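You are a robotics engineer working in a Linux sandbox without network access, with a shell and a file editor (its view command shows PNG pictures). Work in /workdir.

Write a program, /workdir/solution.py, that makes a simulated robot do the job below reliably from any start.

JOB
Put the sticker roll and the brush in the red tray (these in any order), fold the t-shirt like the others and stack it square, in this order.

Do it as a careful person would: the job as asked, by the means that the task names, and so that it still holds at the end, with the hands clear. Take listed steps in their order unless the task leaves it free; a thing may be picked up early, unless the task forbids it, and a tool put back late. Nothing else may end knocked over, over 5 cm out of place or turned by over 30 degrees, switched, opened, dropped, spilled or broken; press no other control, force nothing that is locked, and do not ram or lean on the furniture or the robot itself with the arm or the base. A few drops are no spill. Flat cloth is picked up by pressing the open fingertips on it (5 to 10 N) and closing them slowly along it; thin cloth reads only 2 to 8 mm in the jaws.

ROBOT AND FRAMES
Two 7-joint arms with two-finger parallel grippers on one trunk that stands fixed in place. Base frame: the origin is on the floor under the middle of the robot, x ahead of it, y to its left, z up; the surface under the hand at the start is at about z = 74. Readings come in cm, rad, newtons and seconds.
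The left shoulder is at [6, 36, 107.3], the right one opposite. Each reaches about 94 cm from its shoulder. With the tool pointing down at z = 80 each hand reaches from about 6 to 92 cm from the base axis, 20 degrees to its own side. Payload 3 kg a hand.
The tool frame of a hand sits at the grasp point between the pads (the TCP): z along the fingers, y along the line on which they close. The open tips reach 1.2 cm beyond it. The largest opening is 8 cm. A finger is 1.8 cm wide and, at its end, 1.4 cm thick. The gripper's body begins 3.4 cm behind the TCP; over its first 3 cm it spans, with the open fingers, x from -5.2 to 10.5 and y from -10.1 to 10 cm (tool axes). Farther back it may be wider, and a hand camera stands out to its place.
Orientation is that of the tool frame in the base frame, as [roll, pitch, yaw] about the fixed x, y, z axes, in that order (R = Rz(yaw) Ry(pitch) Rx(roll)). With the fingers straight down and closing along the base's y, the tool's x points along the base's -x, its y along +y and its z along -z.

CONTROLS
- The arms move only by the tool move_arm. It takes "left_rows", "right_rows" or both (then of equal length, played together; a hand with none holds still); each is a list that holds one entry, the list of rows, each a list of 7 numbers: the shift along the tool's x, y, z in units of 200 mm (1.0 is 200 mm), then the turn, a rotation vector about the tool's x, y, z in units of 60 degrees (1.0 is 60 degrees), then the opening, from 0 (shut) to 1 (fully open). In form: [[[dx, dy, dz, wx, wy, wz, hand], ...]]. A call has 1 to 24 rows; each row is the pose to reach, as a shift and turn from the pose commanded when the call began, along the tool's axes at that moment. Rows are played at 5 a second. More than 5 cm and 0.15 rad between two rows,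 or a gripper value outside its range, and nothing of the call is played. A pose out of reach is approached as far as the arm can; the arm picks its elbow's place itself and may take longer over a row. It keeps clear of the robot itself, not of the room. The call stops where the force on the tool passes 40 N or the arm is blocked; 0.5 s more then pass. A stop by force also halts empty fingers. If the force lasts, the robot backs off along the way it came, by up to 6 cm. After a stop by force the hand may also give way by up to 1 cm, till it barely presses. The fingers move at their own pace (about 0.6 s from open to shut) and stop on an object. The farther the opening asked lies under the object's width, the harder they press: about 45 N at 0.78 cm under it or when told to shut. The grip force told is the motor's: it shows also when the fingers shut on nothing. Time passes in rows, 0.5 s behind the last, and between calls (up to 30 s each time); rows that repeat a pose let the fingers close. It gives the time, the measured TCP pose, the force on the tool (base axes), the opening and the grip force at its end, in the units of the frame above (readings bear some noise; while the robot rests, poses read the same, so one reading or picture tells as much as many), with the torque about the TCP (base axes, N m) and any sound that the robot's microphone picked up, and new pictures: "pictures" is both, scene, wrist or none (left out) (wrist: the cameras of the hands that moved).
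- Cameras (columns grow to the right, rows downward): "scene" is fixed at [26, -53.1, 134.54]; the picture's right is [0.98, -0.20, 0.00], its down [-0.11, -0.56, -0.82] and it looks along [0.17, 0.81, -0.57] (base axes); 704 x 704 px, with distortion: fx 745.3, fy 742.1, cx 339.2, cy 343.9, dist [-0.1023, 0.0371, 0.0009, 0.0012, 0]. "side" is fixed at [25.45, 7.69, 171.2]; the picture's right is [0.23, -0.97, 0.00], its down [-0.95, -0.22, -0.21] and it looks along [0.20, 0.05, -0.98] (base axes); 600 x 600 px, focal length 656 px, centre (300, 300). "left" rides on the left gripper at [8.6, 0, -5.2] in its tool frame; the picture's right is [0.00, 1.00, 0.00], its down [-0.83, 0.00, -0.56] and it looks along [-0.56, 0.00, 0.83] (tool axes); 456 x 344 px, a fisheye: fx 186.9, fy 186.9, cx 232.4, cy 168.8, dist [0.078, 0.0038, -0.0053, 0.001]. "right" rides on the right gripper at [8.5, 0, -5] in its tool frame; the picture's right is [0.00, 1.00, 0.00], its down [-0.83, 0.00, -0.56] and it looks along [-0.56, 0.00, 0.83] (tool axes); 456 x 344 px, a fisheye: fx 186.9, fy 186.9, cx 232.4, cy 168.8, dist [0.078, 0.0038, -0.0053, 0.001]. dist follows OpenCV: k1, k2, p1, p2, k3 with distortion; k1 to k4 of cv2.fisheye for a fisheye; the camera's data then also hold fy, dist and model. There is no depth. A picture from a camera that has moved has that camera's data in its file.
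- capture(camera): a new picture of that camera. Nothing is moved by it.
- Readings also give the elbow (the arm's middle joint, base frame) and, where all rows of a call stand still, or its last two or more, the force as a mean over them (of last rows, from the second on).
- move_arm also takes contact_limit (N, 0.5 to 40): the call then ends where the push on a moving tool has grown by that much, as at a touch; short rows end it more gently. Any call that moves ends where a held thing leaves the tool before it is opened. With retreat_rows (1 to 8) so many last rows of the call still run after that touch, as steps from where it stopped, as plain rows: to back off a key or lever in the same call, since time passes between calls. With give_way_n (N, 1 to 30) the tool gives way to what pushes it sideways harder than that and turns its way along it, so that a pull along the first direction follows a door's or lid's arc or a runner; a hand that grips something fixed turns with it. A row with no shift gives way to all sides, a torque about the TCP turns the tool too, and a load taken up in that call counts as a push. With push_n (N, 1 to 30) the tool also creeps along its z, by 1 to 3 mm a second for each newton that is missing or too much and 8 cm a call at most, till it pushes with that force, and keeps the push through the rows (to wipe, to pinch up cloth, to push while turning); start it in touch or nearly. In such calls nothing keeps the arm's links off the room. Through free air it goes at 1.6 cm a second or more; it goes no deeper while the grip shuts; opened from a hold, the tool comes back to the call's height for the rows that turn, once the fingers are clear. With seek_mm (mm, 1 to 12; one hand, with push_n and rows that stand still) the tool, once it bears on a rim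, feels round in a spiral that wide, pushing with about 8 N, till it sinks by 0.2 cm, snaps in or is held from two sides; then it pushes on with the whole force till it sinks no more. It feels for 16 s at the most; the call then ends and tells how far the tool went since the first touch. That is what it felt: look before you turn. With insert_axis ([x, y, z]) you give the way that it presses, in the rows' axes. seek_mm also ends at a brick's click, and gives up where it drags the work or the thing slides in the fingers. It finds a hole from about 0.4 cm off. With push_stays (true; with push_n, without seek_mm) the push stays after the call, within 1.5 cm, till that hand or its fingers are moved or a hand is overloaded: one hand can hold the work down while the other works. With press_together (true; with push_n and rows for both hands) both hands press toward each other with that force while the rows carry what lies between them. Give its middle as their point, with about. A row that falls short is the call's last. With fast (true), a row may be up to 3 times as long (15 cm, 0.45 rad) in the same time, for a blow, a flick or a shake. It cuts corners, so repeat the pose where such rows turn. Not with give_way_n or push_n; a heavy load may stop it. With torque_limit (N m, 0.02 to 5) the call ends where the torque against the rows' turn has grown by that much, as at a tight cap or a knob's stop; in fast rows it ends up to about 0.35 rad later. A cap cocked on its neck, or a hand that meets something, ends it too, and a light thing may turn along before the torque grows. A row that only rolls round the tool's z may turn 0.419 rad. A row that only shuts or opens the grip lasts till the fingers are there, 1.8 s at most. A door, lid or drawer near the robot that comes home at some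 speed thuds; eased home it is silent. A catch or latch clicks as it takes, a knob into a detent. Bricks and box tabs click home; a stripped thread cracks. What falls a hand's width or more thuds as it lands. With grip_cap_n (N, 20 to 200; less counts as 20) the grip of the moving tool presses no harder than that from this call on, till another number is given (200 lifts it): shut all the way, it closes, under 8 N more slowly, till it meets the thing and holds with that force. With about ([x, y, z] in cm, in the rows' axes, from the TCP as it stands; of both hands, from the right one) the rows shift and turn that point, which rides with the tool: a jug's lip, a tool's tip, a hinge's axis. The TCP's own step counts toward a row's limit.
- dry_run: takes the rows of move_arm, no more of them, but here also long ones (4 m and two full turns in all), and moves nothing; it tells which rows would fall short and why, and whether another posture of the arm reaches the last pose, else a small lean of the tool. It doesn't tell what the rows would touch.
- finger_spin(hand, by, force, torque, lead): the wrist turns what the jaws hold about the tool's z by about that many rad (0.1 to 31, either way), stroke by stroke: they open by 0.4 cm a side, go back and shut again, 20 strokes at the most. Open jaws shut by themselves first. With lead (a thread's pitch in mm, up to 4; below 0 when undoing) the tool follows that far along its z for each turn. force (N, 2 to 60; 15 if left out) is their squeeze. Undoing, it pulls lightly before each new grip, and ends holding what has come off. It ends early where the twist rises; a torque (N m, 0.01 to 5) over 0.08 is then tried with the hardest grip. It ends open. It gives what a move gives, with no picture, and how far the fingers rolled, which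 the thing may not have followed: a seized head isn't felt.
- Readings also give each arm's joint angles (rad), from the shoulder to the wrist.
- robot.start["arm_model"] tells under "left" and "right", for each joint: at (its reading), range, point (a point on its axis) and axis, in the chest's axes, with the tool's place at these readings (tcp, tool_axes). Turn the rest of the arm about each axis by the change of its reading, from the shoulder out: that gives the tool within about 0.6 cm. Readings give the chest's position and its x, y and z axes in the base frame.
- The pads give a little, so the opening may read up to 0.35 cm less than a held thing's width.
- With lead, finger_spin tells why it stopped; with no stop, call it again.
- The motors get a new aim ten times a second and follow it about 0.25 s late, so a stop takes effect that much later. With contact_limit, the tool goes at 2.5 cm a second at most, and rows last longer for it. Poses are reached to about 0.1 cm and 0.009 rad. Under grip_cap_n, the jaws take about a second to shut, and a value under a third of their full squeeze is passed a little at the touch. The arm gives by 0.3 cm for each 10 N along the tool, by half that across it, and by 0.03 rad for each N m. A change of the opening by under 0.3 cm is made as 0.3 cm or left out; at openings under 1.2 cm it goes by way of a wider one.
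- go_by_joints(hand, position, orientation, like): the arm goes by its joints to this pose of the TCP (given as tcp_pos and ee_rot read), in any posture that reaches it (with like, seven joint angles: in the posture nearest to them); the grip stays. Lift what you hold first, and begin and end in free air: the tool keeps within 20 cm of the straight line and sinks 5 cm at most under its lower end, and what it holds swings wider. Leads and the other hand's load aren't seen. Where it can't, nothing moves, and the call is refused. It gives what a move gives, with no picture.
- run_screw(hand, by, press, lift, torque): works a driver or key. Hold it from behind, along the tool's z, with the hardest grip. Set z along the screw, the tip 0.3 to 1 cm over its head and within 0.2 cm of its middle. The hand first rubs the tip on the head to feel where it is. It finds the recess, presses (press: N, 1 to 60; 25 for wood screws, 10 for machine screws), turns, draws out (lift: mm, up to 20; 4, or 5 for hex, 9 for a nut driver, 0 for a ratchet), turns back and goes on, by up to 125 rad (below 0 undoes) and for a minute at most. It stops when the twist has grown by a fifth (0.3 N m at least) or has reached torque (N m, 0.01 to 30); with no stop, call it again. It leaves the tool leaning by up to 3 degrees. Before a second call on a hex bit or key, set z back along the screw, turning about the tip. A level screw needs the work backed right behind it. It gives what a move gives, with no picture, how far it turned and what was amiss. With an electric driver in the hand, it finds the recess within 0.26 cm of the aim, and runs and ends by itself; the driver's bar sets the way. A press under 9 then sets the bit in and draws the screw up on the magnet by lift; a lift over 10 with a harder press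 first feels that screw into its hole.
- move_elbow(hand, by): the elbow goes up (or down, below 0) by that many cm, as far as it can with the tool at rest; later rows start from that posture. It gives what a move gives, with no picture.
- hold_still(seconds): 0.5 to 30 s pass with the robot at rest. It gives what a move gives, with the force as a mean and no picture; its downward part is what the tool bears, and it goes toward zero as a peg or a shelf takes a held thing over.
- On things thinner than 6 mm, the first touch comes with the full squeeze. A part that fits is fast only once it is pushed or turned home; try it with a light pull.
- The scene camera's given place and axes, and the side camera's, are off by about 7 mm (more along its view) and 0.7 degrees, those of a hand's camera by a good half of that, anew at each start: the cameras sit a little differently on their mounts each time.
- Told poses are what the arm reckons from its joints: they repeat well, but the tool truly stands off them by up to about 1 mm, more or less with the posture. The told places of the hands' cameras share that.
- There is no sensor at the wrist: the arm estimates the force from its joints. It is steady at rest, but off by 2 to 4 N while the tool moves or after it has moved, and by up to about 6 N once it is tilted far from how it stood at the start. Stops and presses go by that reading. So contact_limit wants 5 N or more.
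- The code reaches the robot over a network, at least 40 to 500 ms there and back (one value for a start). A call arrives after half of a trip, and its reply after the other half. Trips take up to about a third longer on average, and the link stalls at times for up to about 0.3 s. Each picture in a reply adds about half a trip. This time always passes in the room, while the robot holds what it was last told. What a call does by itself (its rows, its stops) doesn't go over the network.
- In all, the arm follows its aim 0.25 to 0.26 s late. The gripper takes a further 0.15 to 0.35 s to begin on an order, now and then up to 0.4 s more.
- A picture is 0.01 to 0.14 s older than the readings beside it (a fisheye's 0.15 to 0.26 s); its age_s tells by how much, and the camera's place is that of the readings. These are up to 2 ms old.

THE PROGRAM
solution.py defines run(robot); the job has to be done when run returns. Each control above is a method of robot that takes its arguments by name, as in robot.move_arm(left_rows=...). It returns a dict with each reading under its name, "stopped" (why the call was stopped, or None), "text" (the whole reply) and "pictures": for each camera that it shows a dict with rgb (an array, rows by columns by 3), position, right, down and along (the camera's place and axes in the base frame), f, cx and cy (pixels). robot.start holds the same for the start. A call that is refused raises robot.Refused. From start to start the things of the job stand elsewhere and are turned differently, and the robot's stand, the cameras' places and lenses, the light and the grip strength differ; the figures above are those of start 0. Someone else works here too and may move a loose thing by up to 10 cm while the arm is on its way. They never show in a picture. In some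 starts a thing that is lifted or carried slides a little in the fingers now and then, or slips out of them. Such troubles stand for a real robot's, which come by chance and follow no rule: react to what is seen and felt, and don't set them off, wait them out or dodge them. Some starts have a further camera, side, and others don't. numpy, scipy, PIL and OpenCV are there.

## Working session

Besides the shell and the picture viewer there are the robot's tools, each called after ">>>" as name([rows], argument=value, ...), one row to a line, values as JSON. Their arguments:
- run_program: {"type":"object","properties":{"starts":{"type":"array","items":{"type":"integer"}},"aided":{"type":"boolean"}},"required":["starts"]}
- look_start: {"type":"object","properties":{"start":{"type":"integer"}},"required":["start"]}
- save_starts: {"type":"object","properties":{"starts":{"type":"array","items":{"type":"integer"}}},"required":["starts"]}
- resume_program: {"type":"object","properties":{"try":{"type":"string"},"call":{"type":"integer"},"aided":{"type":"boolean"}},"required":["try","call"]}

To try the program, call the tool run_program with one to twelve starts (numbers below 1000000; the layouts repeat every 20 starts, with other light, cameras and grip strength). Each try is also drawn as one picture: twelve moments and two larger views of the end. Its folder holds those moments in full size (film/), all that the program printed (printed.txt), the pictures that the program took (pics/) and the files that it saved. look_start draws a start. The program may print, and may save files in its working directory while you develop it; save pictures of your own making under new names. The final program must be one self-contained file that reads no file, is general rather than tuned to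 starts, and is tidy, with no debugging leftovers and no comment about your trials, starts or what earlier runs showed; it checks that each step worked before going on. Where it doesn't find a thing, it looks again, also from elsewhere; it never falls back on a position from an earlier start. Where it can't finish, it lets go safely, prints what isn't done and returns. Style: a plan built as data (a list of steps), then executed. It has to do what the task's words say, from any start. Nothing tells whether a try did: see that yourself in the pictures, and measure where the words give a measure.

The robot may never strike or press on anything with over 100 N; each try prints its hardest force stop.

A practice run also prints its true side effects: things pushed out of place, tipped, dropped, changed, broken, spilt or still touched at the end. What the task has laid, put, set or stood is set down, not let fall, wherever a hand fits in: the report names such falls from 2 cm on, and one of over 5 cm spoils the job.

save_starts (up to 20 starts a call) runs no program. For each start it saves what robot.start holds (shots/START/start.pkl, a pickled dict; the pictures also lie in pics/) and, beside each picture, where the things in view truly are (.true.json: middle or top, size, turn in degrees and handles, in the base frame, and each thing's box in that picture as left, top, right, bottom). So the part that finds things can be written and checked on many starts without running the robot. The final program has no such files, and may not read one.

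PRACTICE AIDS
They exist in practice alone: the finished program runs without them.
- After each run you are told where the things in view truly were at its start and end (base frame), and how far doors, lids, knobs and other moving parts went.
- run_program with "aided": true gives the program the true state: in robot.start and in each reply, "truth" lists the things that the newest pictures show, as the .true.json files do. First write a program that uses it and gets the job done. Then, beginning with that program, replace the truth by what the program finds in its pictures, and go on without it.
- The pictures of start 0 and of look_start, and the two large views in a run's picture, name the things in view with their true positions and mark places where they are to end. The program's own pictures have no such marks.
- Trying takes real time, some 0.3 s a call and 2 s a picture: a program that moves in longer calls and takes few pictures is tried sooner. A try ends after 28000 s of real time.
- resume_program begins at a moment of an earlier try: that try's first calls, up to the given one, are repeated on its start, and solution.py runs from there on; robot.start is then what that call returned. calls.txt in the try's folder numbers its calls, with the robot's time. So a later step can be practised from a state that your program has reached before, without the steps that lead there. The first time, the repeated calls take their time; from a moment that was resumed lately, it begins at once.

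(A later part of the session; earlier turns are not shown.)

```bash
cd /workdir; ls; ls src dev runs 2>/dev/null | head -100; cat src/a_geometry.py; cat src/b_vision.py
```

```text
dev
pics
runs
shots
solution.py
src
start0
v
dev:
base.py
cloth.py
cloth2.py
e1.py
e2.py
e3.py
e4.py
e4b.py
e5.py
e6.py
e7.py
e8.py
e9.py
fake.py
grid.py
kin.py
multi.py
sig.py
sigs.py
t_vis.py
view.py
vis.py

runs:
002_start0
003_start13
004_start12
004_start13
004_start15
005_start12
006_start12
006_start13
006_start17
006_start19
006_start2
006_start7
007_start10
008_start0
008_start1
008_start10
008_start14
008_start15
008_start16
008_start18
008_start3
008_start4
008_start5
008_start6
008_start8
009_start0
009_start1
009_start10
009_start11
009_start13
009_start15
009_start17
009_start19
009_start2
009_start3
009_start6
009_start8
010_start20
010_start22
010_start23
010_start25
010_start27
010_start29
010_start30
010_start31
010_start32
010_start34
010_start36
010_start37

src:
a_geometry.py
b_vision.py
"""Put the sticker roll and the brush in the red tray, then fold the t-shirt and stack it.

Lengths are in cm and angles in degrees, in the robot's base frame. Everything is
found with the hand cameras. The job is the list PLAN at the end of this file.
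"""
from collections import namedtuple

import cv2
import numpy as np
from scipy.optimize import least_squares
from scipy.spatial import cKDTree
from scipy.spatial.transform import Rotation

HANDS = ("left", "right")
SHOULDER = {"left": np.array([6.0, 36.0]), "right": np.array([6.0, -36.0])}
UP = np.array([0.0, 0.0, 1.0])
TABLE = 74.0          # height of the table top
CLOTH = TABLE + 0.3   # height of the edge of flat cloth
TIP = 1.2             # the fingertips reach this far beyond the TCP
OPEN = 8.0            # largest opening of a gripper
PIXELS = 6.0          # pixels per cm in a top view


class Failed(Exception):
    """A step could not be done."""


# ---------------------------------------------------------------- geometry

def unit(angle):
    return np.stack([np.cos(np.radians(angle)), np.sin(np.radians(angle))], -1)


def heading(way):
    return float(np.degrees(np.arctan2(way[1], way[0])))


def nearest(angle, to, period=360.0):
    """The angle that is equal to `angle` modulo `period` and lies nearest to `to`."""
    return to + (angle - to + period / 2) % period - period / 2


def distance(a, b):
    return float(np.linalg.norm(np.asarray(a)[:2] - np.asarray(b)[:2]))


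def level(way):
    return np.array([way[0], way[1], 0.0])


def turn(axis, angle):
    return Rotation.from_rotvec(np.radians(angle) * np.asarray(axis, float)).as_matrix()


def area(outline):
    return cv2.contourArea(outline.astype("f4"))


def middle(outline):
    m = cv2.moments(outline.astype("f4"))
    return np.array([m["m10"], m["m01"]]) / m["m00"]


def grid(us, vs):
    return np.stack(np.meshgrid(us, vs), -1).reshape(-1, 2)


class Frame:
    """Level axes: u runs along `angle`, v to the left of it. `size` is that of the thing it sits in."""

    def __init__(self, origin, angle, size=(0.0, 0.0)):
        self.origin, self.angle, self.size = np.array(origin, float), float(angle), np.array(size, float)
        self.axes = np.array([unit(angle), unit(angle + 90)])

    def local(self, points):
        return (np.asarray(points, float)[..., :2] - self.origin) @ self.axes.T

    def world(self, points):
        return self.origin + np.asarray(points, float) @ self.axes

    def outside(self, points):
        """How far points lie outside the thing's rectangle; below zero inside it."""
        over = abs(self.local(points)) - self.size / 2
        return np.linalg.norm(np.maximum(over, 0), axis=-1) + np.minimum(over.max(-1), 0)


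def rectangle(points, along=None):
    """The smallest rectangle round the points, with u along its long side or nearest to `along`."""
    centre, (a, b), angle = cv2.minAreaRect(points.astype("f4"))
    angle = nearest(angle + 90 * (b > a), 0, 180) if along is None else nearest(angle, along, 90)
    return Frame(centre, angle, np.ptp(Frame(centre, angle).local(points), axis=0))


# ---------------------------------------------------------------- seeing

def camera_axes(picture):
    return np.array([picture["right"], picture["down"], picture["along"]], float)


def remounted(picture, error):
    """The picture, its camera shifted by error[:3] and turned by error[3:] in the camera's own axes."""
    axes = camera_axes(picture)
    right, down, along = Rotation.from_rotvec(error[3:], degrees=True).as_matrix().T @ axes
    return dict(picture, position=picture["position"] + error[:3] @ axes, right=right, down=down, along=along)


def fisheye(picture, points):
    """Pixel columns and rows of points, and their angles off the optical axis in rad."""
    x, y, z = np.moveaxis((points - picture["position"]) @ camera_axes(picture).T, -1, 0)
    radius = np.hypot(x, y) + 1e-9
    off = np.arctan2(radius, z)
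    gain = off * np.polyval([*picture["dist"][3::-1], 1.0], off ** 2) / radius
    return picture["cx"] + picture["f"] * x * gain, picture["cy"] + picture["fy"] * y * gain, off


def square(size):
    return np.ones((size, size), "u1")


def opened(mask, size=3):
    return cv2.morphologyEx(mask.astype("u1"), cv2.MORPH_OPEN, square(size)) > 0


def grown(mask, size):
    return cv2.dilate(mask.astype("u1"), square(size)) > 0


class TopView:
    """A hand camera's picture, drawn to scale from above for things at height z.

    Its colours are relative to those of the table, which is (1, 1, 1).
    """

    def __init__(self, picture, z, reach=50.0):
        self.eye = np.asarray(picture["position"], float)
        self.corner = self.eye[:2] - reach
        steps = np.arange(0, 2 * reach, 1 / PIXELS)
        self.xy = self.corner + np.stack(np.meshgrid(steps, steps), -1)
        col, row, off = fisheye(picture, np.dstack([self.xy, np.full(self.xy.shape[:2], z)]))
        height, width = picture["rgb"].shape[:2]
        self.seen = (off < 1.1) & (col > 1) & (col < width - 2) & (row > 1) & (row < 0.85 * height)
        self.clear = self.seen & (row < 0.6 * height)    # the fingers never show here
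        smooth = cv2.GaussianBlur(picture["rgb"].astype("f4"), (0, 0), 0.6)
        rgb = cv2.remap(smooth, col.astype("f4"), row.astype("f4"), cv2.INTER_LINEAR)
        pale = self.clear & (np.ptp(rgb, axis=2) < 0.3 * rgb.max(2)) & (off < 0.9)
        pale &= rgb.max(2) > 0.6 * np.percentile(rgb.max(2)[pale], 80)
        self.r, self.g, self.b = np.moveaxis(rgb / np.median(rgb[pale], axis=0) + 1e-3, -1, 0).copy()

    def table(self):
        high, low = np.maximum.reduce([self.r, self.g, self.b]), np.minimum.reduce([self.r, self.g, self.b])
        return self.seen & (low > 0.35) & (high < 1.22 * low)

    def teal(self):
        cold = np.minimum(self.g, self.b)
        core = opened(self.seen & (cold - self.r > 0.14 * (cold + self.r) + 0.01))
        darker = self.r < 0.4 * cv2.erode(self.r, square(11)) + 0.6 * cv2.dilate(self.r, square(11))
        return core | (darker & grown(core, 5) & self.seen)

    def red(self):
        return opened(self.seen & (self.r > 1.7 * self.g) & (self.g < 1.3 * self.b + 0.03) & (self.r > 0.15))

    def brown(self):
        warm = (self.r > 1.15 * self.g) & (self.g > 1.14 * self.b) & (self.r > 1.45 * self.b)
        return opened(self.seen & warm & (self.r < 2.0 * self.g) & (self.r > 0.2))

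    def yellow(self):
        return self.seen & (self.g > 2.0 * self.b) & (self.r > self.g) & (self.r < 1.7 * self.g) & (self.g > 0.2)

    def dark(self):
        return opened(self.seen & (np.maximum.reduce([self.r, self.g, self.b]) < 0.35) & ~self.teal())

    def sample(self, image, points):
        col, row = np.moveaxis(np.round((points - self.corner) * PIXELS).astype(int), -1, 0)
        return image[np.clip(row, 0, len(image) - 1), np.clip(col, 0, len(image) - 1)]

    def outlines(self, mask, least):
        """Outlines of the patches in the mask that cover at least so many square cm, largest first."""
        found = cv2.findContours(opened(mask).astype("u1"), cv2.RETR_EXTERNAL, cv2.CHAIN_APPROX_NONE)[0]
        found = [self.corner + contour[:, 0] / PIXELS for contour in found]
        return sorted((outline for outline in found if area(outline) > least), key=area, reverse=True)

    def inside(self, outline, margin=0.0):
        mask = np.zeros(self.seen.shape, "u1")
        cv2.fillPoly(mask, [np.round((outline - self.corner) * PIXELS).astype("i4")], 1)
        return cv2.erode(mask, square(1 + 2 * round(margin * PIXELS))) > 0


def mount_error(pictures):
    """How a camera sits off its told place: what makes its pictures of the flat shirt agree."""
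    edges = []
    for picture in pictures:
        view = TopView(picture, CLOTH)
        for outline in view.outlines(view.teal(), 650)[:1]:
            along = np.roll(outline, -5, 0) - np.roll(outline, 5, 0)
            normal = along[:, ::-1] * [-1, 1] / (np.linalg.norm(along, axis=1, keepdims=True) + 1e-9)
            smooth = np.mean([np.roll(outline, k, 0) for k in range(-2, 3)], axis=0)
            keep = view.sample(view.table() & view.clear, outline + 0.9 * normal)
            rays = (np.c_[smooth, np.full(len(smooth), CLOTH)] - view.eye) @ camera_axes(picture).T
            edges.append((picture, rays[keep][::2], normal[keep][::2]))

    def on_table(error):
        places = []
        for picture, rays, _ in edges:
            moved = remounted(picture, error)
            ways = rays @ camera_axes(moved)
            places.append((moved["position"] + ways * (CLOTH - moved["position"][2]) / ways[:, 2:])[:, :2])
        return places

    error = np.zeros(6)
    for within in (2.5, 1.2, 0.6):
        places, pairs = on_table(error), []
        for i in range(len(edges)):
            for j in range(i):
                gap, match = cKDTree(places[j]).query(places[i])
                good = (gap < within) & (np.sum(edges[i][2] * edges[j][2][match], axis=1) > 0.9)
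                pairs.append((i, np.flatnonzero(good), j, match[good]))

        def misfit(guess):
            at = on_table(guess)
            gaps = [np.sum((at[i][a] - at[j][b]) * edges[j][2][b], axis=1) for i, a, j, b in pairs]
            return np.concatenate([*gaps, 0.8 * guess])

        error = least_squares(misfit, error, loss="soft_l1", f_scale=0.25).x
    return error


def find_tray(picture):
    view = TopView(picture, TABLE + 3.0)
    for outline in view.outlines(view.red(), 120):
        tray = rectangle(outline)
        if tray.size[0] < 22 and tray.size[1] < 16 and area(outline) > 0.75 * tray.size.prod():
            return tray
    return None


def find_brush(picture):
    """The brush is a brown block with table, tray or cloth all round it."""
    view = TopView(picture, TABLE + 1.6)
    ground = view.table() | view.red() | view.teal()
    for outline in view.outlines(view.brown() & ~grown(opened(view.yellow()), 3), 12):
        brush = rectangle(outline)
        length, width = brush.size
        around = brush.world(unit(np.arange(0, 360, 10)) * (brush.size * 0.6 + 1.0))
        if 6.5 < length < 11.5 and 1.8 < width < 5.5 and view.sample(ground, around).mean() > 0.65:
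            return brush
    return None


def find_roll(picture):
    """The roll is a white ring round a dark hole; on its side it shows its yellow stickers."""
    view = TopView(picture, TABLE + 3.0)
    pale = cv2.GaussianBlur(np.minimum.reduce([view.r, view.g, view.b]) * view.seen, (0, 0), 1.0)
    shifts = np.round(1.9 * PIXELS * unit(np.arange(0, 360, 30))).astype(int)
    ring = np.min([np.roll(pale, shift, (0, 1)) for shift in shifts], axis=0)
    hole = cv2.dilate(pale, cv2.getStructuringElement(cv2.MORPH_ELLIPSE, (7, 7)))
    score = np.where(ring > 0.6, (ring - hole) / (ring + 1e-3), 0)
    if score.max() > 0.3:
        near = np.linalg.norm(view.xy - view.xy.reshape(-1, 2)[score.argmax()], axis=2) < 1.9
        darkness = np.maximum(0.8 * np.percentile(pale[near], 80) - pale[near], 0).clip(0, 0.25)
        return Frame(np.average(view.xy[near], axis=0, weights=darkness), 0, (5.2, 5.2))
    return None
```

```bash
cd /workdir; cat dev/base.py; cat dev/vis.py
```

```text
import numpy as np, cv2, pickle
from scipy.spatial.transform import Rotation as Rot, Slerp

HANDS = ("left", "right")
DOWN = np.diag([-1.0, 1.0, -1.0])

def rz(deg): return Rot.from_euler("z", deg, degrees=True).as_matrix()
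def ry(deg): return Rot.from_euler("y", deg, degrees=True).as_matrix()
def rx(deg): return Rot.from_euler("x", deg, degrees=True).as_matrix()
def tool(yaw=0.0, pitch=0.0, roll=0.0):
    return rz(yaw) @ ry(pitch) @ rx(roll) @ DOWN

class Arms:
    def __init__(s, robot):
        s.r = robot; s.last = dict(robot.start); s.n = 0
        s.open = {h: min(1.0, robot.start[h + "_gripper_width"] / 8) for h in HANDS}
        for h in HANDS:
            if robot.start[h + "_gripper_force"] > 5: s.open[h] = 0.0
    def pos(s, h): return np.array(s.last[h + "_tcp_pos"], float)
    def rot(s, h): return Rot.from_euler("xyz", s.last[h + "_ee_rot"]).as_matrix()
    def note(s, r):
        s.last.update(r); return r
    def show(s, tag=""):
        r = s.last
        print(tag, "t=%.1f" % r["time_s"], "STOP " + str(r["stopped"]) if r["stopped"] else "", *["| %s %s F%s w%.2f g%.0f" % (h[0], r[h + "_tcp_pos"], r[h + "_contact_force"], r[h + "_gripper_width"], r[h + "_gripper_force"]) for h in HANDS])
    def move(s, step=4.0, turn=0.13, hold=0, **kw):
        """kw: left/right = list of (pos, R, opening); None keeps"""
        ways = {h: kw.pop(h) for h in HANDS if h in kw}
        ways = {h: (w if isinstance(w, list) else [w]) for h, w in ways.items()}
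        cur = {h: (s.pos(h), s.rot(h), s.open[h]) for h in ways}
        seq = {h: [] for h in ways}
        for i in range(max(len(w) for w in ways.values())):
            nxt = {}; n = 1
            for h, w in ways.items():
                t = tuple(w[min(i, len(w) - 1)]) + (None, None)
                nxt[h] = tuple(c if v is None else v for c, v in zip(cur[h], (None if t[0] is None else np.array(t[0], float), t[1], t[2])))
                n = max(n, np.linalg.norm(nxt[h][0] - cur[h][0]) / step, Rot.from_matrix(cur[h][1].T @ nxt[h][1]).magnitude() / turn)
            n = int(np.ceil(n - 1e-6))
            for h in ways:
                a, b = cur[h], nxt[h]; rv = Rot.from_matrix(a[1].T @ b[1]).as_rotvec()
                for k in range(1, n + 1):
                    f = k / n
                    seq[h].append((a[0] + f * (b[0] - a[0]), a[1] @ Rot.from_rotvec(f * rv).as_matrix(), a[2] + f * (b[2] - a[2])))
            cur = nxt
        for h in ways: seq[h] += [seq[h][-1]] * hold
        N = len(next(iter(seq.values()))); k = 0
        while k < N:
            rows = {}; m = min(24, N - k)
            for h in ways:
                p0, R0 = s.pos(h), s.rot(h)
                rows[h] = [[*(R0.T @ (p - p0) / 20), *(Rot.from_matrix(R0.T @ R).as_rotvec() / (np.pi / 3)), float(np.clip(o, 0, 1))] for p, R, o in seq[h][k:k + 24]]
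                for j, (p, R, o) in enumerate(seq[h][k:k + 24]):
                    if Rot.from_matrix(R0.T @ R).magnitude() > 2.8: m = min(m, j); break
            r = s.note(s.r.move_arm(**{h + "_rows": [[[float(v) for v in row] for row in rows[h][:m]]] for h in ways}, **kw))
            for h in ways: s.open[h] = rows[h][:m][-1][6]
            k += m
            miss = max(np.linalg.norm(s.pos(h) - seq[h][k - 1][0]) for h in ways)
            if r["stopped"] or miss > 1.0:
                print("SHORT", r["time_s"], r["stopped"], round(miss, 1), [(h, s.pos(h).round(1).tolist(), seq[h][k - 1][0].round(1).tolist()) for h in ways], r["text"].split("\n")[0][:200])
                if k < N and miss < 3.0 and not r["stopped"]: continue
                break
        return r
    def snap(s, cam, name=None):
        r = s.r.capture(camera=cam); p = r["pictures"][cam]
        if name: pickle.dump(p, open(name + ".pkl", "wb"))
        return p

def project(cam, pts):
    d = np.asarray(pts, float) - np.asarray(cam["position"])
    x, y, z = d @ np.asarray(cam["right"]), d @ np.asarray(cam["down"]), d @ np.asarray(cam["along"])
    k = cam.get("dist", np.zeros(5))
    if cam.get("model") == "fisheye":
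        r = np.hypot(x, y) + 1e-9; t = np.arctan2(r, z); t2 = t * t
        g = t * (1 + t2 * (k[0] + t2 * (k[1] + t2 * (k[2] + t2 * k[3])))) / r
        a, b, ok = x * g, y * g, t < 1.12
    else:
        zz = np.maximum(z, 1e-3); a, b = x / zz, y / zz; r2 = a * a + b * b; ok = (z > 0) & (r2 < 0.8)
        g = 1 + r2 * (k[0] + r2 * (k[1] + r2 * k[4]))
        a, b = a * g + 2 * k[2] * a * b + k[3] * (r2 + 2 * a * a), b * g + k[2] * (r2 + 2 * b * b) + 2 * k[3] * a * b
    return cam["cx"] + cam["f"] * a, cam["cy"] + cam.get("fy", cam["f"]) * b, ok

def pinch(A, spots, opening=3.0, push=7, z=74.0, rows=10):
    """spots: hand -> (xy, R)"""
    o = opening / 8
    A.move(**{h: ((*p, z + 5), R, o) for h, (p, R) in spots.items()}); A.show("over")
    A.move(step=1.0, **{h: ((*p, z + 1.7), R, o) for h, (p, R) in spots.items()}); A.show("near")
    A.note(A.r.move_arm(**{h + "_rows": [[[0, 0, 0, 0, 0, 0, o]] * 8] for h in spots}, push_n=push)); A.show("pressed")
    A.note(A.r.move_arm(**{h + "_rows": [[[0, 0, 0, 0, 0, 0, max(0, o * (1 - k / rows))] for k in range(1, rows + 4)]] for h in spots}, push_n=push)); A.show("shut")
    for h in spots: A.open[h] = 0

def pinch2(A, spots, push=7, z=74.0, thick=0.3, rows=7):
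    """spots: hand -> (centre xy, R, opening cm, shift xy while closing)"""
    A.move(**{h: [((*p, z + 5), R, o / 8), ((*p, z + 2.6 + thick), R, o / 8), ((*p, z + 1.7 + thick), R, o / 8), ((*p, z + 1.3 + thick), R, o / 8)] for h, (p, R, o, s) in spots.items()}); A.show("near")
    A.note(A.r.move_arm(**{h + "_rows": [[[0, 0, 0, 0, 0, 0, o / 8]] * 4] for h, (p, R, o, s) in spots.items()}, push_n=push)); A.show("pressed")
    kw = {}
    for h, (p, R, o, s) in spots.items():
        d = R.T @ np.array([*s, 0.0]) / 20
        kw[h + "_rows"] = [[[*map(float, d * min(1, max(0, k - 1) / rows)), 0, 0, 0, max(0, o / 8 * (1 - k / rows))] for k in range(1, rows + 3)]]
    A.note(A.r.move_arm(**kw, push_n=push)); A.show("shut")
    for h in spots: A.open[h] = 0

TABLE = 74.0
PPC = 6.0

def unit(deg): return np.array([np.cos(np.radians(deg)), np.sin(np.radians(deg))])

class Frame:
    def __init__(s, origin, deg):
        s.origin, s.deg = np.array(origin, float), float(deg); s.M = np.array([unit(deg), unit(deg + 90)])
    def local(s, p): return (np.asarray(p, float)[..., :2] - s.origin) @ s.M.T
    def world(s, q): return s.origin + np.asarray(q, float) @ s.M

class TopView:
    def __init__(s, cam, z, reach=48):
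        s.corner = np.asarray(cam["position"][:2]) - reach
        g = np.arange(0, 2 * reach, 1 / PPC)
        X, Y = np.meshgrid(s.corner[0] + g, s.corner[1] + g)
        u, v, ok = project(cam, np.stack([X, Y, np.full_like(X, z)], -1))
        h, w = cam["rgb"].shape[:2]
        s.seen = ok & (u > 1) & (u < w - 2) & (v > 1) & (v < h - 2)
        im = cv2.remap(cv2.GaussianBlur(cam["rgb"].astype("f4"), (0, 0), 0.6), u.astype("f4"), v.astype("f4"), cv2.INTER_LINEAR)
        grey = s.seen & (np.ptp(im, axis=2) < 0.3 * im.max(2)) & (im.max(2) > 70) & (v < 0.62 * h)
        s.rgb = im / np.median(im[grey], axis=0)
        s.xy = np.stack([X, Y], -1)
    def teal(s):
        r, c = s.rgb[..., 0], s.rgb[..., 1:].min(2)
        core = cv2.morphologyEx((s.seen & ((c - r) > 0.14 * (c + r) + 0.01)).astype("u1"), cv2.MORPH_OPEN, np.ones((3, 3)))
        r = np.ascontiguousarray(r); near = np.ones((11, 11))
        darker = r < 0.4 * cv2.erode(r, near) + 0.6 * cv2.dilate(r, near)
        return (core > 0) | (darker & (cv2.dilate(core, np.ones((5, 5))) > 0) & s.seen)
    def blobs(s, mask, least):
        mask = cv2.morphologyEx(mask.astype("u1"), cv2.MORPH_OPEN, np.ones((3, 3)))
        cs = cv2.findContours(mask, cv2.RETR_EXTERNAL, cv2.CHAIN_APPROX_NONE)[0]
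        cs = sorted((c for c in cs if cv2.contourArea(c) > least * PPC ** 2), key=cv2.contourArea, reverse=True)
        return [s.corner + c[:, 0] / PPC for c in cs]

def area(p): return cv2.contourArea(p.astype("f4"))
def middle(p):
    m = cv2.moments(p.astype("f4")); return np.array([m["m10"], m["m01"]]) / m["m00"]

def cloth_near(cam, xy, z=TABLE + 0.5):
    view = TopView(cam, z)
    return min(view.blobs(view.teal(), 250), key=lambda p: np.linalg.norm(middle(p) - xy))

def hem_frame(p):
    hull = cv2.convexHull(p.astype("f4")); hull = cv2.approxPolyDP(hull, 0.5, True)[:, 0].astype(float)
    e = np.roll(hull, -1, 0) - hull; mid = hull + e / 2
    inward = np.stack([-e[:, 1], e[:, 0]], 1); inward *= np.sign(np.sum(inward * (middle(p) - mid), 1))[:, None]
    i = np.argmax(inward[:, 0]); f = Frame(mid[i], np.degrees(np.arctan2(inward[i, 1], inward[i, 0])))
    for _ in range(2):
        q = f.local(p); fits = [np.polyfit(*q[(q[:, 0] > 4) & (q[:, 0] < 24) & (sg * q[:, 1] > 4)].T, 1) for sg in (1, -1)]
        slope, off = np.mean(fits, 0); half = (np.polyval(fits[0], 6) - np.polyval(fits[1], 6)) / 2
        u0 = np.median(q[(q[:, 0] < 4) & (abs(q[:, 1] - off) < half - 1.5), 0])
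        f = Frame(f.world([u0, off]), f.deg + np.degrees(np.arctan(slope)))
    return f, half

def sleeve(q, sg, half):
    s = q[sg * q[:, 1] > half + 1.5] * [1, sg]
    if len(s) < 20: return None
    return s[np.argmax(s @ unit(-150 + 360 + 0 * 0) * 0 + s @ np.array([-0.87, 0.3]))], s[np.argmax(s @ np.array([0.2, 1.0]))]

def find_pile(cam, away):
    view = TopView(cam, TABLE + 3.5)
    p = min((p for p in view.blobs(view.teal(), 250)), key=lambda p: np.linalg.norm(middle(p) - away))
    c, size, ang = cv2.minAreaRect(p.astype("f4"))
    inside = np.zeros(view.seen.shape, "u1"); cv2.fillPoly(inside, [np.round((p - view.corner) * PPC).astype("i4")], 1)
    ink = view.xy[(cv2.erode(inside, np.ones((9, 9))) > 0) & ~view.teal()].mean(0)
    deg = max((ang + 90 * k for k in range(-2, 3)), key=lambda a: unit(a) @ (np.array(c) - ink))
    f = Frame(c, (deg + 180) % 360 - 180)
    return f, np.ptp(f.local(p), axis=0)
```

```bash
cd /workdir; cat dev/cloth2.py; cat dev/e8.py
```

```text
SHOULDER = {"left": np.array([6.0, 36.0]), "right": np.array([6.0, -36.0])}
UP = np.array([0, 0, 1.0])
def v3(xy): return np.array([xy[0], xy[1], 0.0])
def heading(d): return np.degrees(np.arctan2(d[1], d[0]))
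def leaned(h, xy, R):
    d = np.asarray(xy[:2]) - SHOULDER[h]; r = np.linalg.norm(d)
    ang = np.clip((r - 75.5) * 3.0, 0, 25)
    ax = np.array([d[1], -d[0], 0]) / r
    y = R[:, 1]; c = ax @ y
    if abs(c) > 0.5: ax, ang = y * np.sign(c), min(30, ang / abs(c))
    return Rot.from_rotvec(np.radians(ang) * ax).as_matrix() @ R
def at(h, xy, z, R, o):
    R = leaned(h, xy, R)
    return (np.array([*xy, z]) - 1.2 * R[:, 2], R, o / 8)
def eye(xy, z, yaw=0, pitch=28):
    R = tool(yaw, pitch); return (np.array([*xy, z]) - R @ [8.5, 0, -5], R, 1)
def tipped(R, out, deg): return Rot.from_rotvec(np.radians(deg) * np.cross(UP, v3(out))).as_matrix() @ R

def pinch(A, spots, push=7, thick=0.3, z=TABLE, lift=5, keep=1.0):
    """spots: hand -> (edge point, outward unit, R, opening, depth of the inner finger)"""
    for attempt in range(3):
        mid = {h: e - n * (depth - o / 2) for h, (e, n, R, o, depth) in spots.items()}
        A.move(**{h: [at(h, mid[h], z + thick + dz, R, o) for dz in ((lift + 5, lift) if attempt == 0 else (2.5,)) + (1.6, 0.7, 0.3)] for h, (e, n, R, o, depth) in spots.items()})
        A.note(A.r.move_arm(**{h + "_rows": [[[0, 0, 0, 0, 0, 0, s[3] / 8]] * 5] for h, s in spots.items()}, push_n=push))
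        kw = {}; rows = int(np.ceil(max(s[3] for s in spots.values()) * 1.1 + 4))
        for h, (e, n, R, o, depth) in spots.items():
            d = A.rot(h).T @ v3(-n * o / 2 * keep) / 20
            kw[h + "_rows"] = [[[*map(float, d * min(1, max(0, k - 1) / rows)), 0, 0, 0, max(0, o / 8 * (1 - k / rows))] for k in range(1, rows + 3)]]
        A.note(A.r.move_arm(**kw, push_n=push))
        print(" pinch", *["%s z%.2f w%.2f" % (h[0], A.pos(h)[2], A.last[h + "_gripper_width"]) for h in spots], end=";")
        for h in spots: A.open[h] = 0
        spots = {h: (e, n, R, min(8, o + 1), depth + 1) for h, (e, n, R, o, depth) in spots.items() if A.last[h + "_gripper_width"] < 0.06}
        if not spots: return
        A.move(**{h: (A.pos(h) + 2.5 * UP,) for h in spots})

def held(A, hands=HANDS): print(" held", *[A.last[h + "_gripper_width"] for h in hands])
def look(A, xy, name, z=118, **kw):
    A.move(right=eye(xy, z), **kw); return A.snap("right", name)
def let_go(A, dirs, o=3.4, sweep=3.0, rise=0.6):
    A.move(**{h: (None, None, o / 8) for h in dirs})
    A.move(step=2.5, **{h: [(A.pos(h) + v3(d) * sweep / 2 + UP * rise / 2,), (A.pos(h) + v3(d) * sweep + UP * rise,), (A.pos(h) + v3(d) * (sweep + 1) + 9 * UP,)] for h, d in dirs.items()})

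def side_fold(A, f, half, q, sg, line, P, shift=0.0, ahead=0.0, bed=0.0):
    low, tip = sleeve(q, sg, half); e = (tip - low) / np.linalg.norm(tip - low); n = np.array([-e[1], e[0]])
    op, depth = P.get("op", 3.0), P.get("depth", 3.3)
    g = {"right": (low + P.get("t", .6) * (tip - low), n, bed), "left": (np.array([2.6, half]), np.array([0, 1.0]), 0)}
    m = np.array([1, sg]); yaw = lambda nn: sg * np.degrees(np.arctan2(-nn[0], nn[1]))
    pinch(A, {h: (f.world(p * m), (nn * m) @ f.M, tool(f.deg + yaw(nn)), op, depth) for h, (p, nn, b) in g.items()})
    ways = {}
    for h, (p, nn, b) in g.items():
        p = f.local(A.pos(h) + 1.2 * A.rot(h)[:, 2]) * m; r = p[1] - line; w = []
        if shift > 0:
            for k in np.linspace(0, 1, 5)[1:]: w.append(at(h, f.world((p + [k * ahead, k * (shift - 1.0)]) * m), TABLE + 0.3 + min(3.6, 7 * k), tool(f.deg + yaw(nn)), 0))
        for a in range(60 if shift > 0 else 15, 181, 15):
            k = a / 180
            w.append(at(h, f.world(np.array([p[0] + ahead, shift + line + r * np.cos(np.radians(a))]) * m), TABLE + 0.3 + P.get("k", 0.85) * r * np.sin(np.radians(a)) + (P.get("rel", 1.4) + b) * k, tool(f.deg + yaw(nn) * (1 - 2 * k)), 0))
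        ways[h] = w
    A.move(step=3, **ways); held(A)
    let_go(A, {h: (nn * [1, -1] * m) @ f.M for h, (p, nn, b) in g.items()}, 3.2, 4)

def half_fold(A, f, half, p, P, collar=False):
    q = f.local(p); length = q[:, 0].max(); v = half - 2.4; op, depth = 3.2, 3.6
    R = {"left": tool(f.deg - 90), "right": tool(f.deg + 90)}; V = {"left": v, "right": -v}
    if collar:
        edge = np.mean([q[abs(q[:, 1] - s) < 0.5, 0].max() for s in (v, -v)]); f = Frame(f.world([length, 0]), f.deg + 180); V = {h: -V[h] for h in V}; e0 = length - edge
        ua, H = 4.0, 19
    else:
        e0 = 0; ua = 6 + np.sqrt(max(31 ** 2 - (f.origin[1] - v + 36) ** 2, 22 ** 2)) - f.origin[0]; ua = max(ua, 0)
        H = np.clip((f.origin[0] + 37.5 - P["xc"] - (depth - ua) + 9.3) / 0.93, 14, 27)
    A.move(**{h: at(h, f.world([e0 + 2, V[h]]), 88, R[h], op) for h in HANDS})
    pinch(A, {h: (f.world([e0, V[h]]), -f.M[0], R[h], op, depth) for h in HANDS}, thick=0.7)
    u = e0 + depth
    A.move(step=3, **{h: [at(h, f.world([u + (ua - u) * k, V[h]]), TABLE + 0.6 + H * k, R[h], 0) for k in (0.1, 1)] for h in HANDS}, hold=1)
    cam = A.snap("right", "c2_o")
    view = TopView(cam, TABLE + 0.4, 60); pts = f.local(view.xy[cv2.erode(view.teal().astype("u1"), np.ones((3, 3))) > 0]); pts = pts[(abs(pts[:, 1]) < 8) & (pts[:, 0] < length + 2)]
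    end = pts[:, 0].max() + 0.15; print(" dragged", round(length - end, 1), "H", round(H, 1), end="")
    land = end - (0.0 if collar else 1.2) - 2.2 - e0; fold = end - length / 2; r = land - fold
    path = [(fold - 4, min(H, 0.95 * r))] + [(fold + r * np.sin(np.radians(a)), 2.0 * a / 90 + 0.9 * r * np.cos(np.radians(a)) ** 1.3) for a in (15, 30, 45, 60, 70, 80, 86, 89.99)]
    A.move(step=3, **{h: [at(h, f.world([a, V[h]]), TABLE + z, R[h], 0) for a, z in path] for h in HANDS}); held(A)
    let_go(A, {h: f.M[0] for h in HANDS}, 3.6, 3.5, 1.2)
    return f.world([end - length / 4, 0])

def pack(A, c, deg, name):
    """frame with u toward the collar"""
    left = at("left", (42, c[1] + 32), 95, tool(-30), 8)
    cam = look(A, np.asarray(c) + [3, 0], name, 110, left=left); p = cloth_near(cam, c, TABLE + 1.2)
    c, size, ang = cv2.minAreaRect(p.astype("f4")); ang = (ang - deg + 45) % 90 - 45 + deg
    f = Frame(c, ang); L, W = np.ptp(f.local(p), axis=0); print("pack", np.round(c, 1), round(ang, 1), round(L, 1), round(W, 1), "fill %.2f" % (area(p) / L / W))
    return f, L, W

LAY = ((0.03, 1.0), (.15, .92), (.3, .82), (.45, .69), (.6, .53), (.72, .38), (.83, .23), (.92, .1), (1, 0))
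def flip2(A, f, L, W, side, end):
    """two hands; end: where the held edge lands, along the way of the flip"""
    if side:
        n = f.M[1]; size = W; e = {"left": f.world([-L / 2 + 2.6, W / 2]), "right": f.world([L / 2 - 5, W / 2])}; R = {"left": tool(f.deg), "right": tool(f.deg + 180)}
        A.move(right=[at("right", e["right"] + [4, -8], 95, tool(f.deg + a), 4) for a in (90, 180)])
    else:
        n = -f.M[0]; size = L; e = {"left": f.world([-L / 2, W / 2 - 2.4]), "right": f.world([-L / 2, -W / 2 + 2.4])}; R = {"left": tool(f.deg - 90), "right": tool(f.deg + 90)}
        A.move(**{h: at(h, e[h], 92, R[h], 4) for h in HANDS})
    pinch(A, {h: (e[h], n, tipped(R[h], n, 5), 4.5, 3.6) for h in HANDS}, thick=0.9, push=8)
    Lh = size - 2.5; s0 = end - size
    way = [(3.6, 3), (3.6 + (s0 - 3.6) * .5, .6 * Lh), (s0, Lh + 2.5)] + [(s0 + (size - 2.4) * k, 1.9 + z * (Lh - 1)) for k, z in LAY]
    A.move(step=3, **{h: [at(h, e[h] - n * s, TABLE + z, R[h], 0) for s, z in way] for h in HANDS}); held(A)
    let_go(A, {h: -n for h in HANDS}, 4, 3.5, 1.2)
    if side: A.move(left=(A.pos("left") + [0, 15, 6],), right=[at("right", A.pos("right")[:2] - [0, 5], 95, tool(a), 8) for a in (90, 30)])
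    return (f.origin + n * size / 2) - n * (end - size / 2)

def dubins(p0, a0, p1, a1, r, ds=1.0):
    best = None
    for s0 in (1, -1):
        for s1 in (1, -1):
            c0, c1 = p0 + s0 * r * unit(a0 + 90), p1 + s1 * r * unit(a1 + 90); d = c1 - c0; D = np.linalg.norm(d)
            if s0 != s1 and D < 2 * r: continue
            a = heading(d) + (np.degrees(np.arcsin(2 * r / D)) * s0 if s0 != s1 else 0); run = D if s0 == s1 else np.sqrt(D * D - 4 * r * r)
            t0, t1 = s0 * ((s0 * (a - a0)) % 360), s1 * ((s1 * (a1 - a)) % 360); cost = np.radians(abs(t0) + abs(t1)) * r + run
            if best is None or cost < best[0]: best = (cost, s0, s1, c0, c1, t0, t1, run)
    cost, s0, s1, c0, c1, t0, t1, run = best; out = []
    for t in np.linspace(0, t0, int(abs(t0) / 6) + 2): out.append((c0 - s0 * r * unit(a0 + t + 90), a0 + t))
    for s in np.linspace(0, run, int(run / 2.5) + 2)[1:]: out.append((c0 - s0 * r * unit(a0 + t0 + 90) + s * unit(a0 + t0), a0 + t0))
    for t in np.linspace(0, t1, int(abs(t1) / 6) + 2)[1:]: out.append((c1 - s1 * r * unit(a0 + t0 + t + 90), a0 + t0 + t))
    return out

def one_hand(A, f, L, W, pile, P):
    """f: u toward the collar, as it lies"""
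    grip, flip, H = P["grip"], P.get("flip"), P.get("H"); op, depth = P.get("top", 4.5), P.get("tdepth", 3.4); top = TABLE + 4.0
    g = {"fold": (-L / 2, 0), "right": (0, -W / 2), "left": (0, W / 2), "corner": (-L / 2 + .4, -W / 2 + .4)}[grip]; g = np.array(g); size = 2 * np.linalg.norm(g)
    n = g / np.linalg.norm(g) @ f.M; e = f.world(g)
    out = Frame(pile.origin, pile.deg + P.get("reverse", 0)); g1 = g * [1, -1] if flip and grip == "left" else g
    n1 = g1 / np.linalg.norm(g1) @ out.M; e1 = out.world(g1)
    a0 = heading(-n if flip else n); a1 = heading(n1); total = (a1 - a0 - 60) % 360 + 60 - 360
    if total < -270: total += 360
    yaw0 = min((heading(n) + 90 + 180 * k for k in range(-2, 3)), key=lambda y: abs(y + total / 2 - 20))
    A.move(right=[at("right", e, 92, tool(yaw0 * k), op) for k in (.5, 1)])
    keep = P.get("keep", 1.0)
    pinch(A, {"right": (e, n, tipped(tool(yaw0), n, P.get("ttilt", 5)), op, depth)}, thick=0.9, push=8, keep=keep)
    p0 = A.pos("right")[:2]; stub = P.get("stub", 2.4); p1 = e1 - n1 * stub; Lh = size - 2.5
    if H is None:
        way = [at("right", p0 - n * Lh * k, TABLE + 1 + z, tool(yaw0), 0) for k, z in (((0.03, 4), (0.15, 0.5 * Lh), (0.45, 0.85 * Lh), (0.9, Lh + 2), (0.9, Lh + 6)) if flip else ((0, 3), (.1, .5 * Lh), (.4, Lh), (.4, Lh + 6)))]
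        over = P.get("over", 2.5); start = p1 - n1 * (Lh + over); here = p0 - n * Lh * (0.9 if flip else .4); Lv = Lh - P.get("less", 1)
        way += [at("right", here + (start - here) * k, top + Lv + 4, tool(yaw0 + total * k), 0) for k in np.linspace(0, 1, 7)[1:]]
        A.move(step=3, turn=0.14, right=way, hold=2); A.snap("right", "e2r")
        A.move(step=2.5, right=[at("right", start + (p1 - start) * k, top + 1.8 + z * Lv, tool(yaw0 + total), 0) for k, z in P.get("prof", LAY)])
    else:
        arm = P.get("arm", 15); way = []
        if flip:
            reach = 2 * size - 2.5 - 1.6 * H + 6
            way = [at("right", p0 - n * s, TABLE + 1 + H * np.sin(min(s / 12, 1) * np.pi / 2) ** .7, tool(yaw0), 0) for s in np.arange(2, reach, 2.5)]; p0 = p0 - n * reach
        fin = P.get("fin", 8)
        line = dubins(p0 - arm * unit(a0), a0, p1 - (arm + fin) * n1, a1, P.get("rad", 6)); line += [(line[-1][0] + n1 * s, line[-1][1]) for s in np.linspace(0, fin, 6)[1:]]
        pts = np.array([p + arm * unit(a) for p, a in line]); s = np.r_[0, np.cumsum(np.linalg.norm(np.diff(pts, axis=0), axis=1))]
        zs = np.minimum(TABLE + 1 + H * (1 if flip else np.minimum(0.3 + s / 8, 1)), top + 1.8 + (s[-1] - s) * 0.9)
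        way += [at("right", p, z, tool(yaw0 + a - a0), 0) for p, z, (_, a) in zip(pts, zs, line)]
        print(" far", pts[:, 0].max().round(), "turn", round(line[-1][1] - a0), round(total), end="")
        k = len(way) - 12
        A.move(step=3, turn=0.14, right=way[:k]); A.snap("right", "e2r"); A.move(step=2.5, turn=0.14, right=way[k:])
    held(A, ["right"])
    if P.get("spread"):
        A.move(step=1, right=(A.pos("right") - 0.8 * UP,)); A.move(right=[(None, None, k / 8) for k in range(1, 9)]); A.move(right=(A.pos("right") + 12 * UP,))
    else: let_go(A, {"right": n1}, 5, 3.5, 1.2)

def spin(A, f, by):
    y0 = 90.0
    A.move(right=[at("right", f.origin, z, tool(y0), 8) for z in (90, 78, 76, 75.4)])
    A.note(A.r.move_arm(right_rows=[[[0, 0, 0, 0, 0, 0, 1]] * 5], push_n=5))
    for _ in range(2): A.note(A.r.move_arm(right_rows=[[[0, 0, 0, 0, 0, -by / 2 / 60 * k / 12, 1] for k in range(1, 13)]], push_n=5))
    A.move(right=(A.pos("right") + 12 * UP,))
LOW = ((0, 1.0), (.12, .8), (.25, .6), (.4, .45), (.55, .35), (.7, .27), (.83, .2), (.92, .09), (1, 0))
ROLL = dict(grip="fold", top=8, tdepth=7.8, keep=0, ttilt=0, spread=1, stub=4, less=1.5)
VAR = {0: dict(grip="fold", flip=1, H=10),
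       6: dict(grip="fold", flip=1, H=16, arm=11),
       3: dict(pre="y", grip="fold", H=9),
       1: dict(grip="fold", flip=1, top=5.5, tdepth=4.8, over=9, prof=LOW, stub=3),
       2: dict(grip="left", flip=1, H=10),
       8: dict(pre="x", grip="right", H=9),
       17: dict(pre="x", grip="corner", H=9, arm=18, tdepth=4),
       10: dict(ROLL, pre="y"),
       11: dict(ROLL, collar=1),
       13: dict(collar=1, pre="spin", grip="right", H=12, arm=12),
       19: dict(collar=1, grip="fold", H=13, arm=12),
       15: dict(collar=1, grip="left", reverse=180, H=7)}
def run(robot):
    A = Arms(robot); P = VAR[which(robot)]
    cam = look(A, (48, -55), "0_p", 115); pile, size = find_pile(cam, (48, -60))
    cam = look(A, pile.origin, "0_p", 112); pile, size = find_pile(cam, pile.origin)
    cam = look(A, (57, -16), "a0_o", 120); p = cloth_near(cam, (55, -16)); f, half = hem_frame(p)
    shift = np.clip(-14 - f.origin[1], 0, 12); ahead = 0
    if 0 < shift < 4: shift = 4
    side_fold(A, f, half, f.local(p), 1, 10.8, P, shift=shift, ahead=ahead)
    c = f.world([25 + ahead, shift]); park = at("left", f.world([8, 22 + shift]), 92, tool(0), 8)
    cam = look(A, c, "a1_o", 116, left=park); p = cloth_near(cam, c); f2, h2 = hem_frame(p)
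    f0 = f; f = Frame(f2.world([0, half - h2]), f2.deg)
    side_fold(A, f, half, f.local(p), -1, 20.8 - (2 * h2 - half) + 0.3, dict(P, t=.7), bed=0.9)
    cam = look(A, c, "a2_o", 116, left=at("left", f.world([8, 16]), 92, tool(-60), 8)); p = cloth_near(cam, c); f, half = hem_frame(p); print("two", f.origin.round(1), round(f.deg, 1), round(2 * half, 1))
    P["xc"] = pile.world([0, 30])[0] + (6 if P["grip"] == "corner" else 0) if P["grip"] != "fold" else 48
    c = half_fold(A, f, half, p, P, P.get("collar"))
    f, L, W = pack(A, c, f.deg + 180 * P.get("collar", 0), "d1_o")
    if P.get("pre") == "y": f, L, W = pack(A, flip2(A, f, L, W, False, 28), f.deg + 180, "d2_o")
    if P.get("pre") == "x": f, L, W = pack(A, flip2(A, f, L, W, True, 25), f.deg, "d2_o")
    if P.get("pre") == "spin": spin(A, f, -180); f, L, W = pack(A, f.origin, f.deg - 180, "d2_o")
    one_hand(A, f, L, W, pile, P)
    look(A, pile.origin + [2, 0], "f_p", 108)
```

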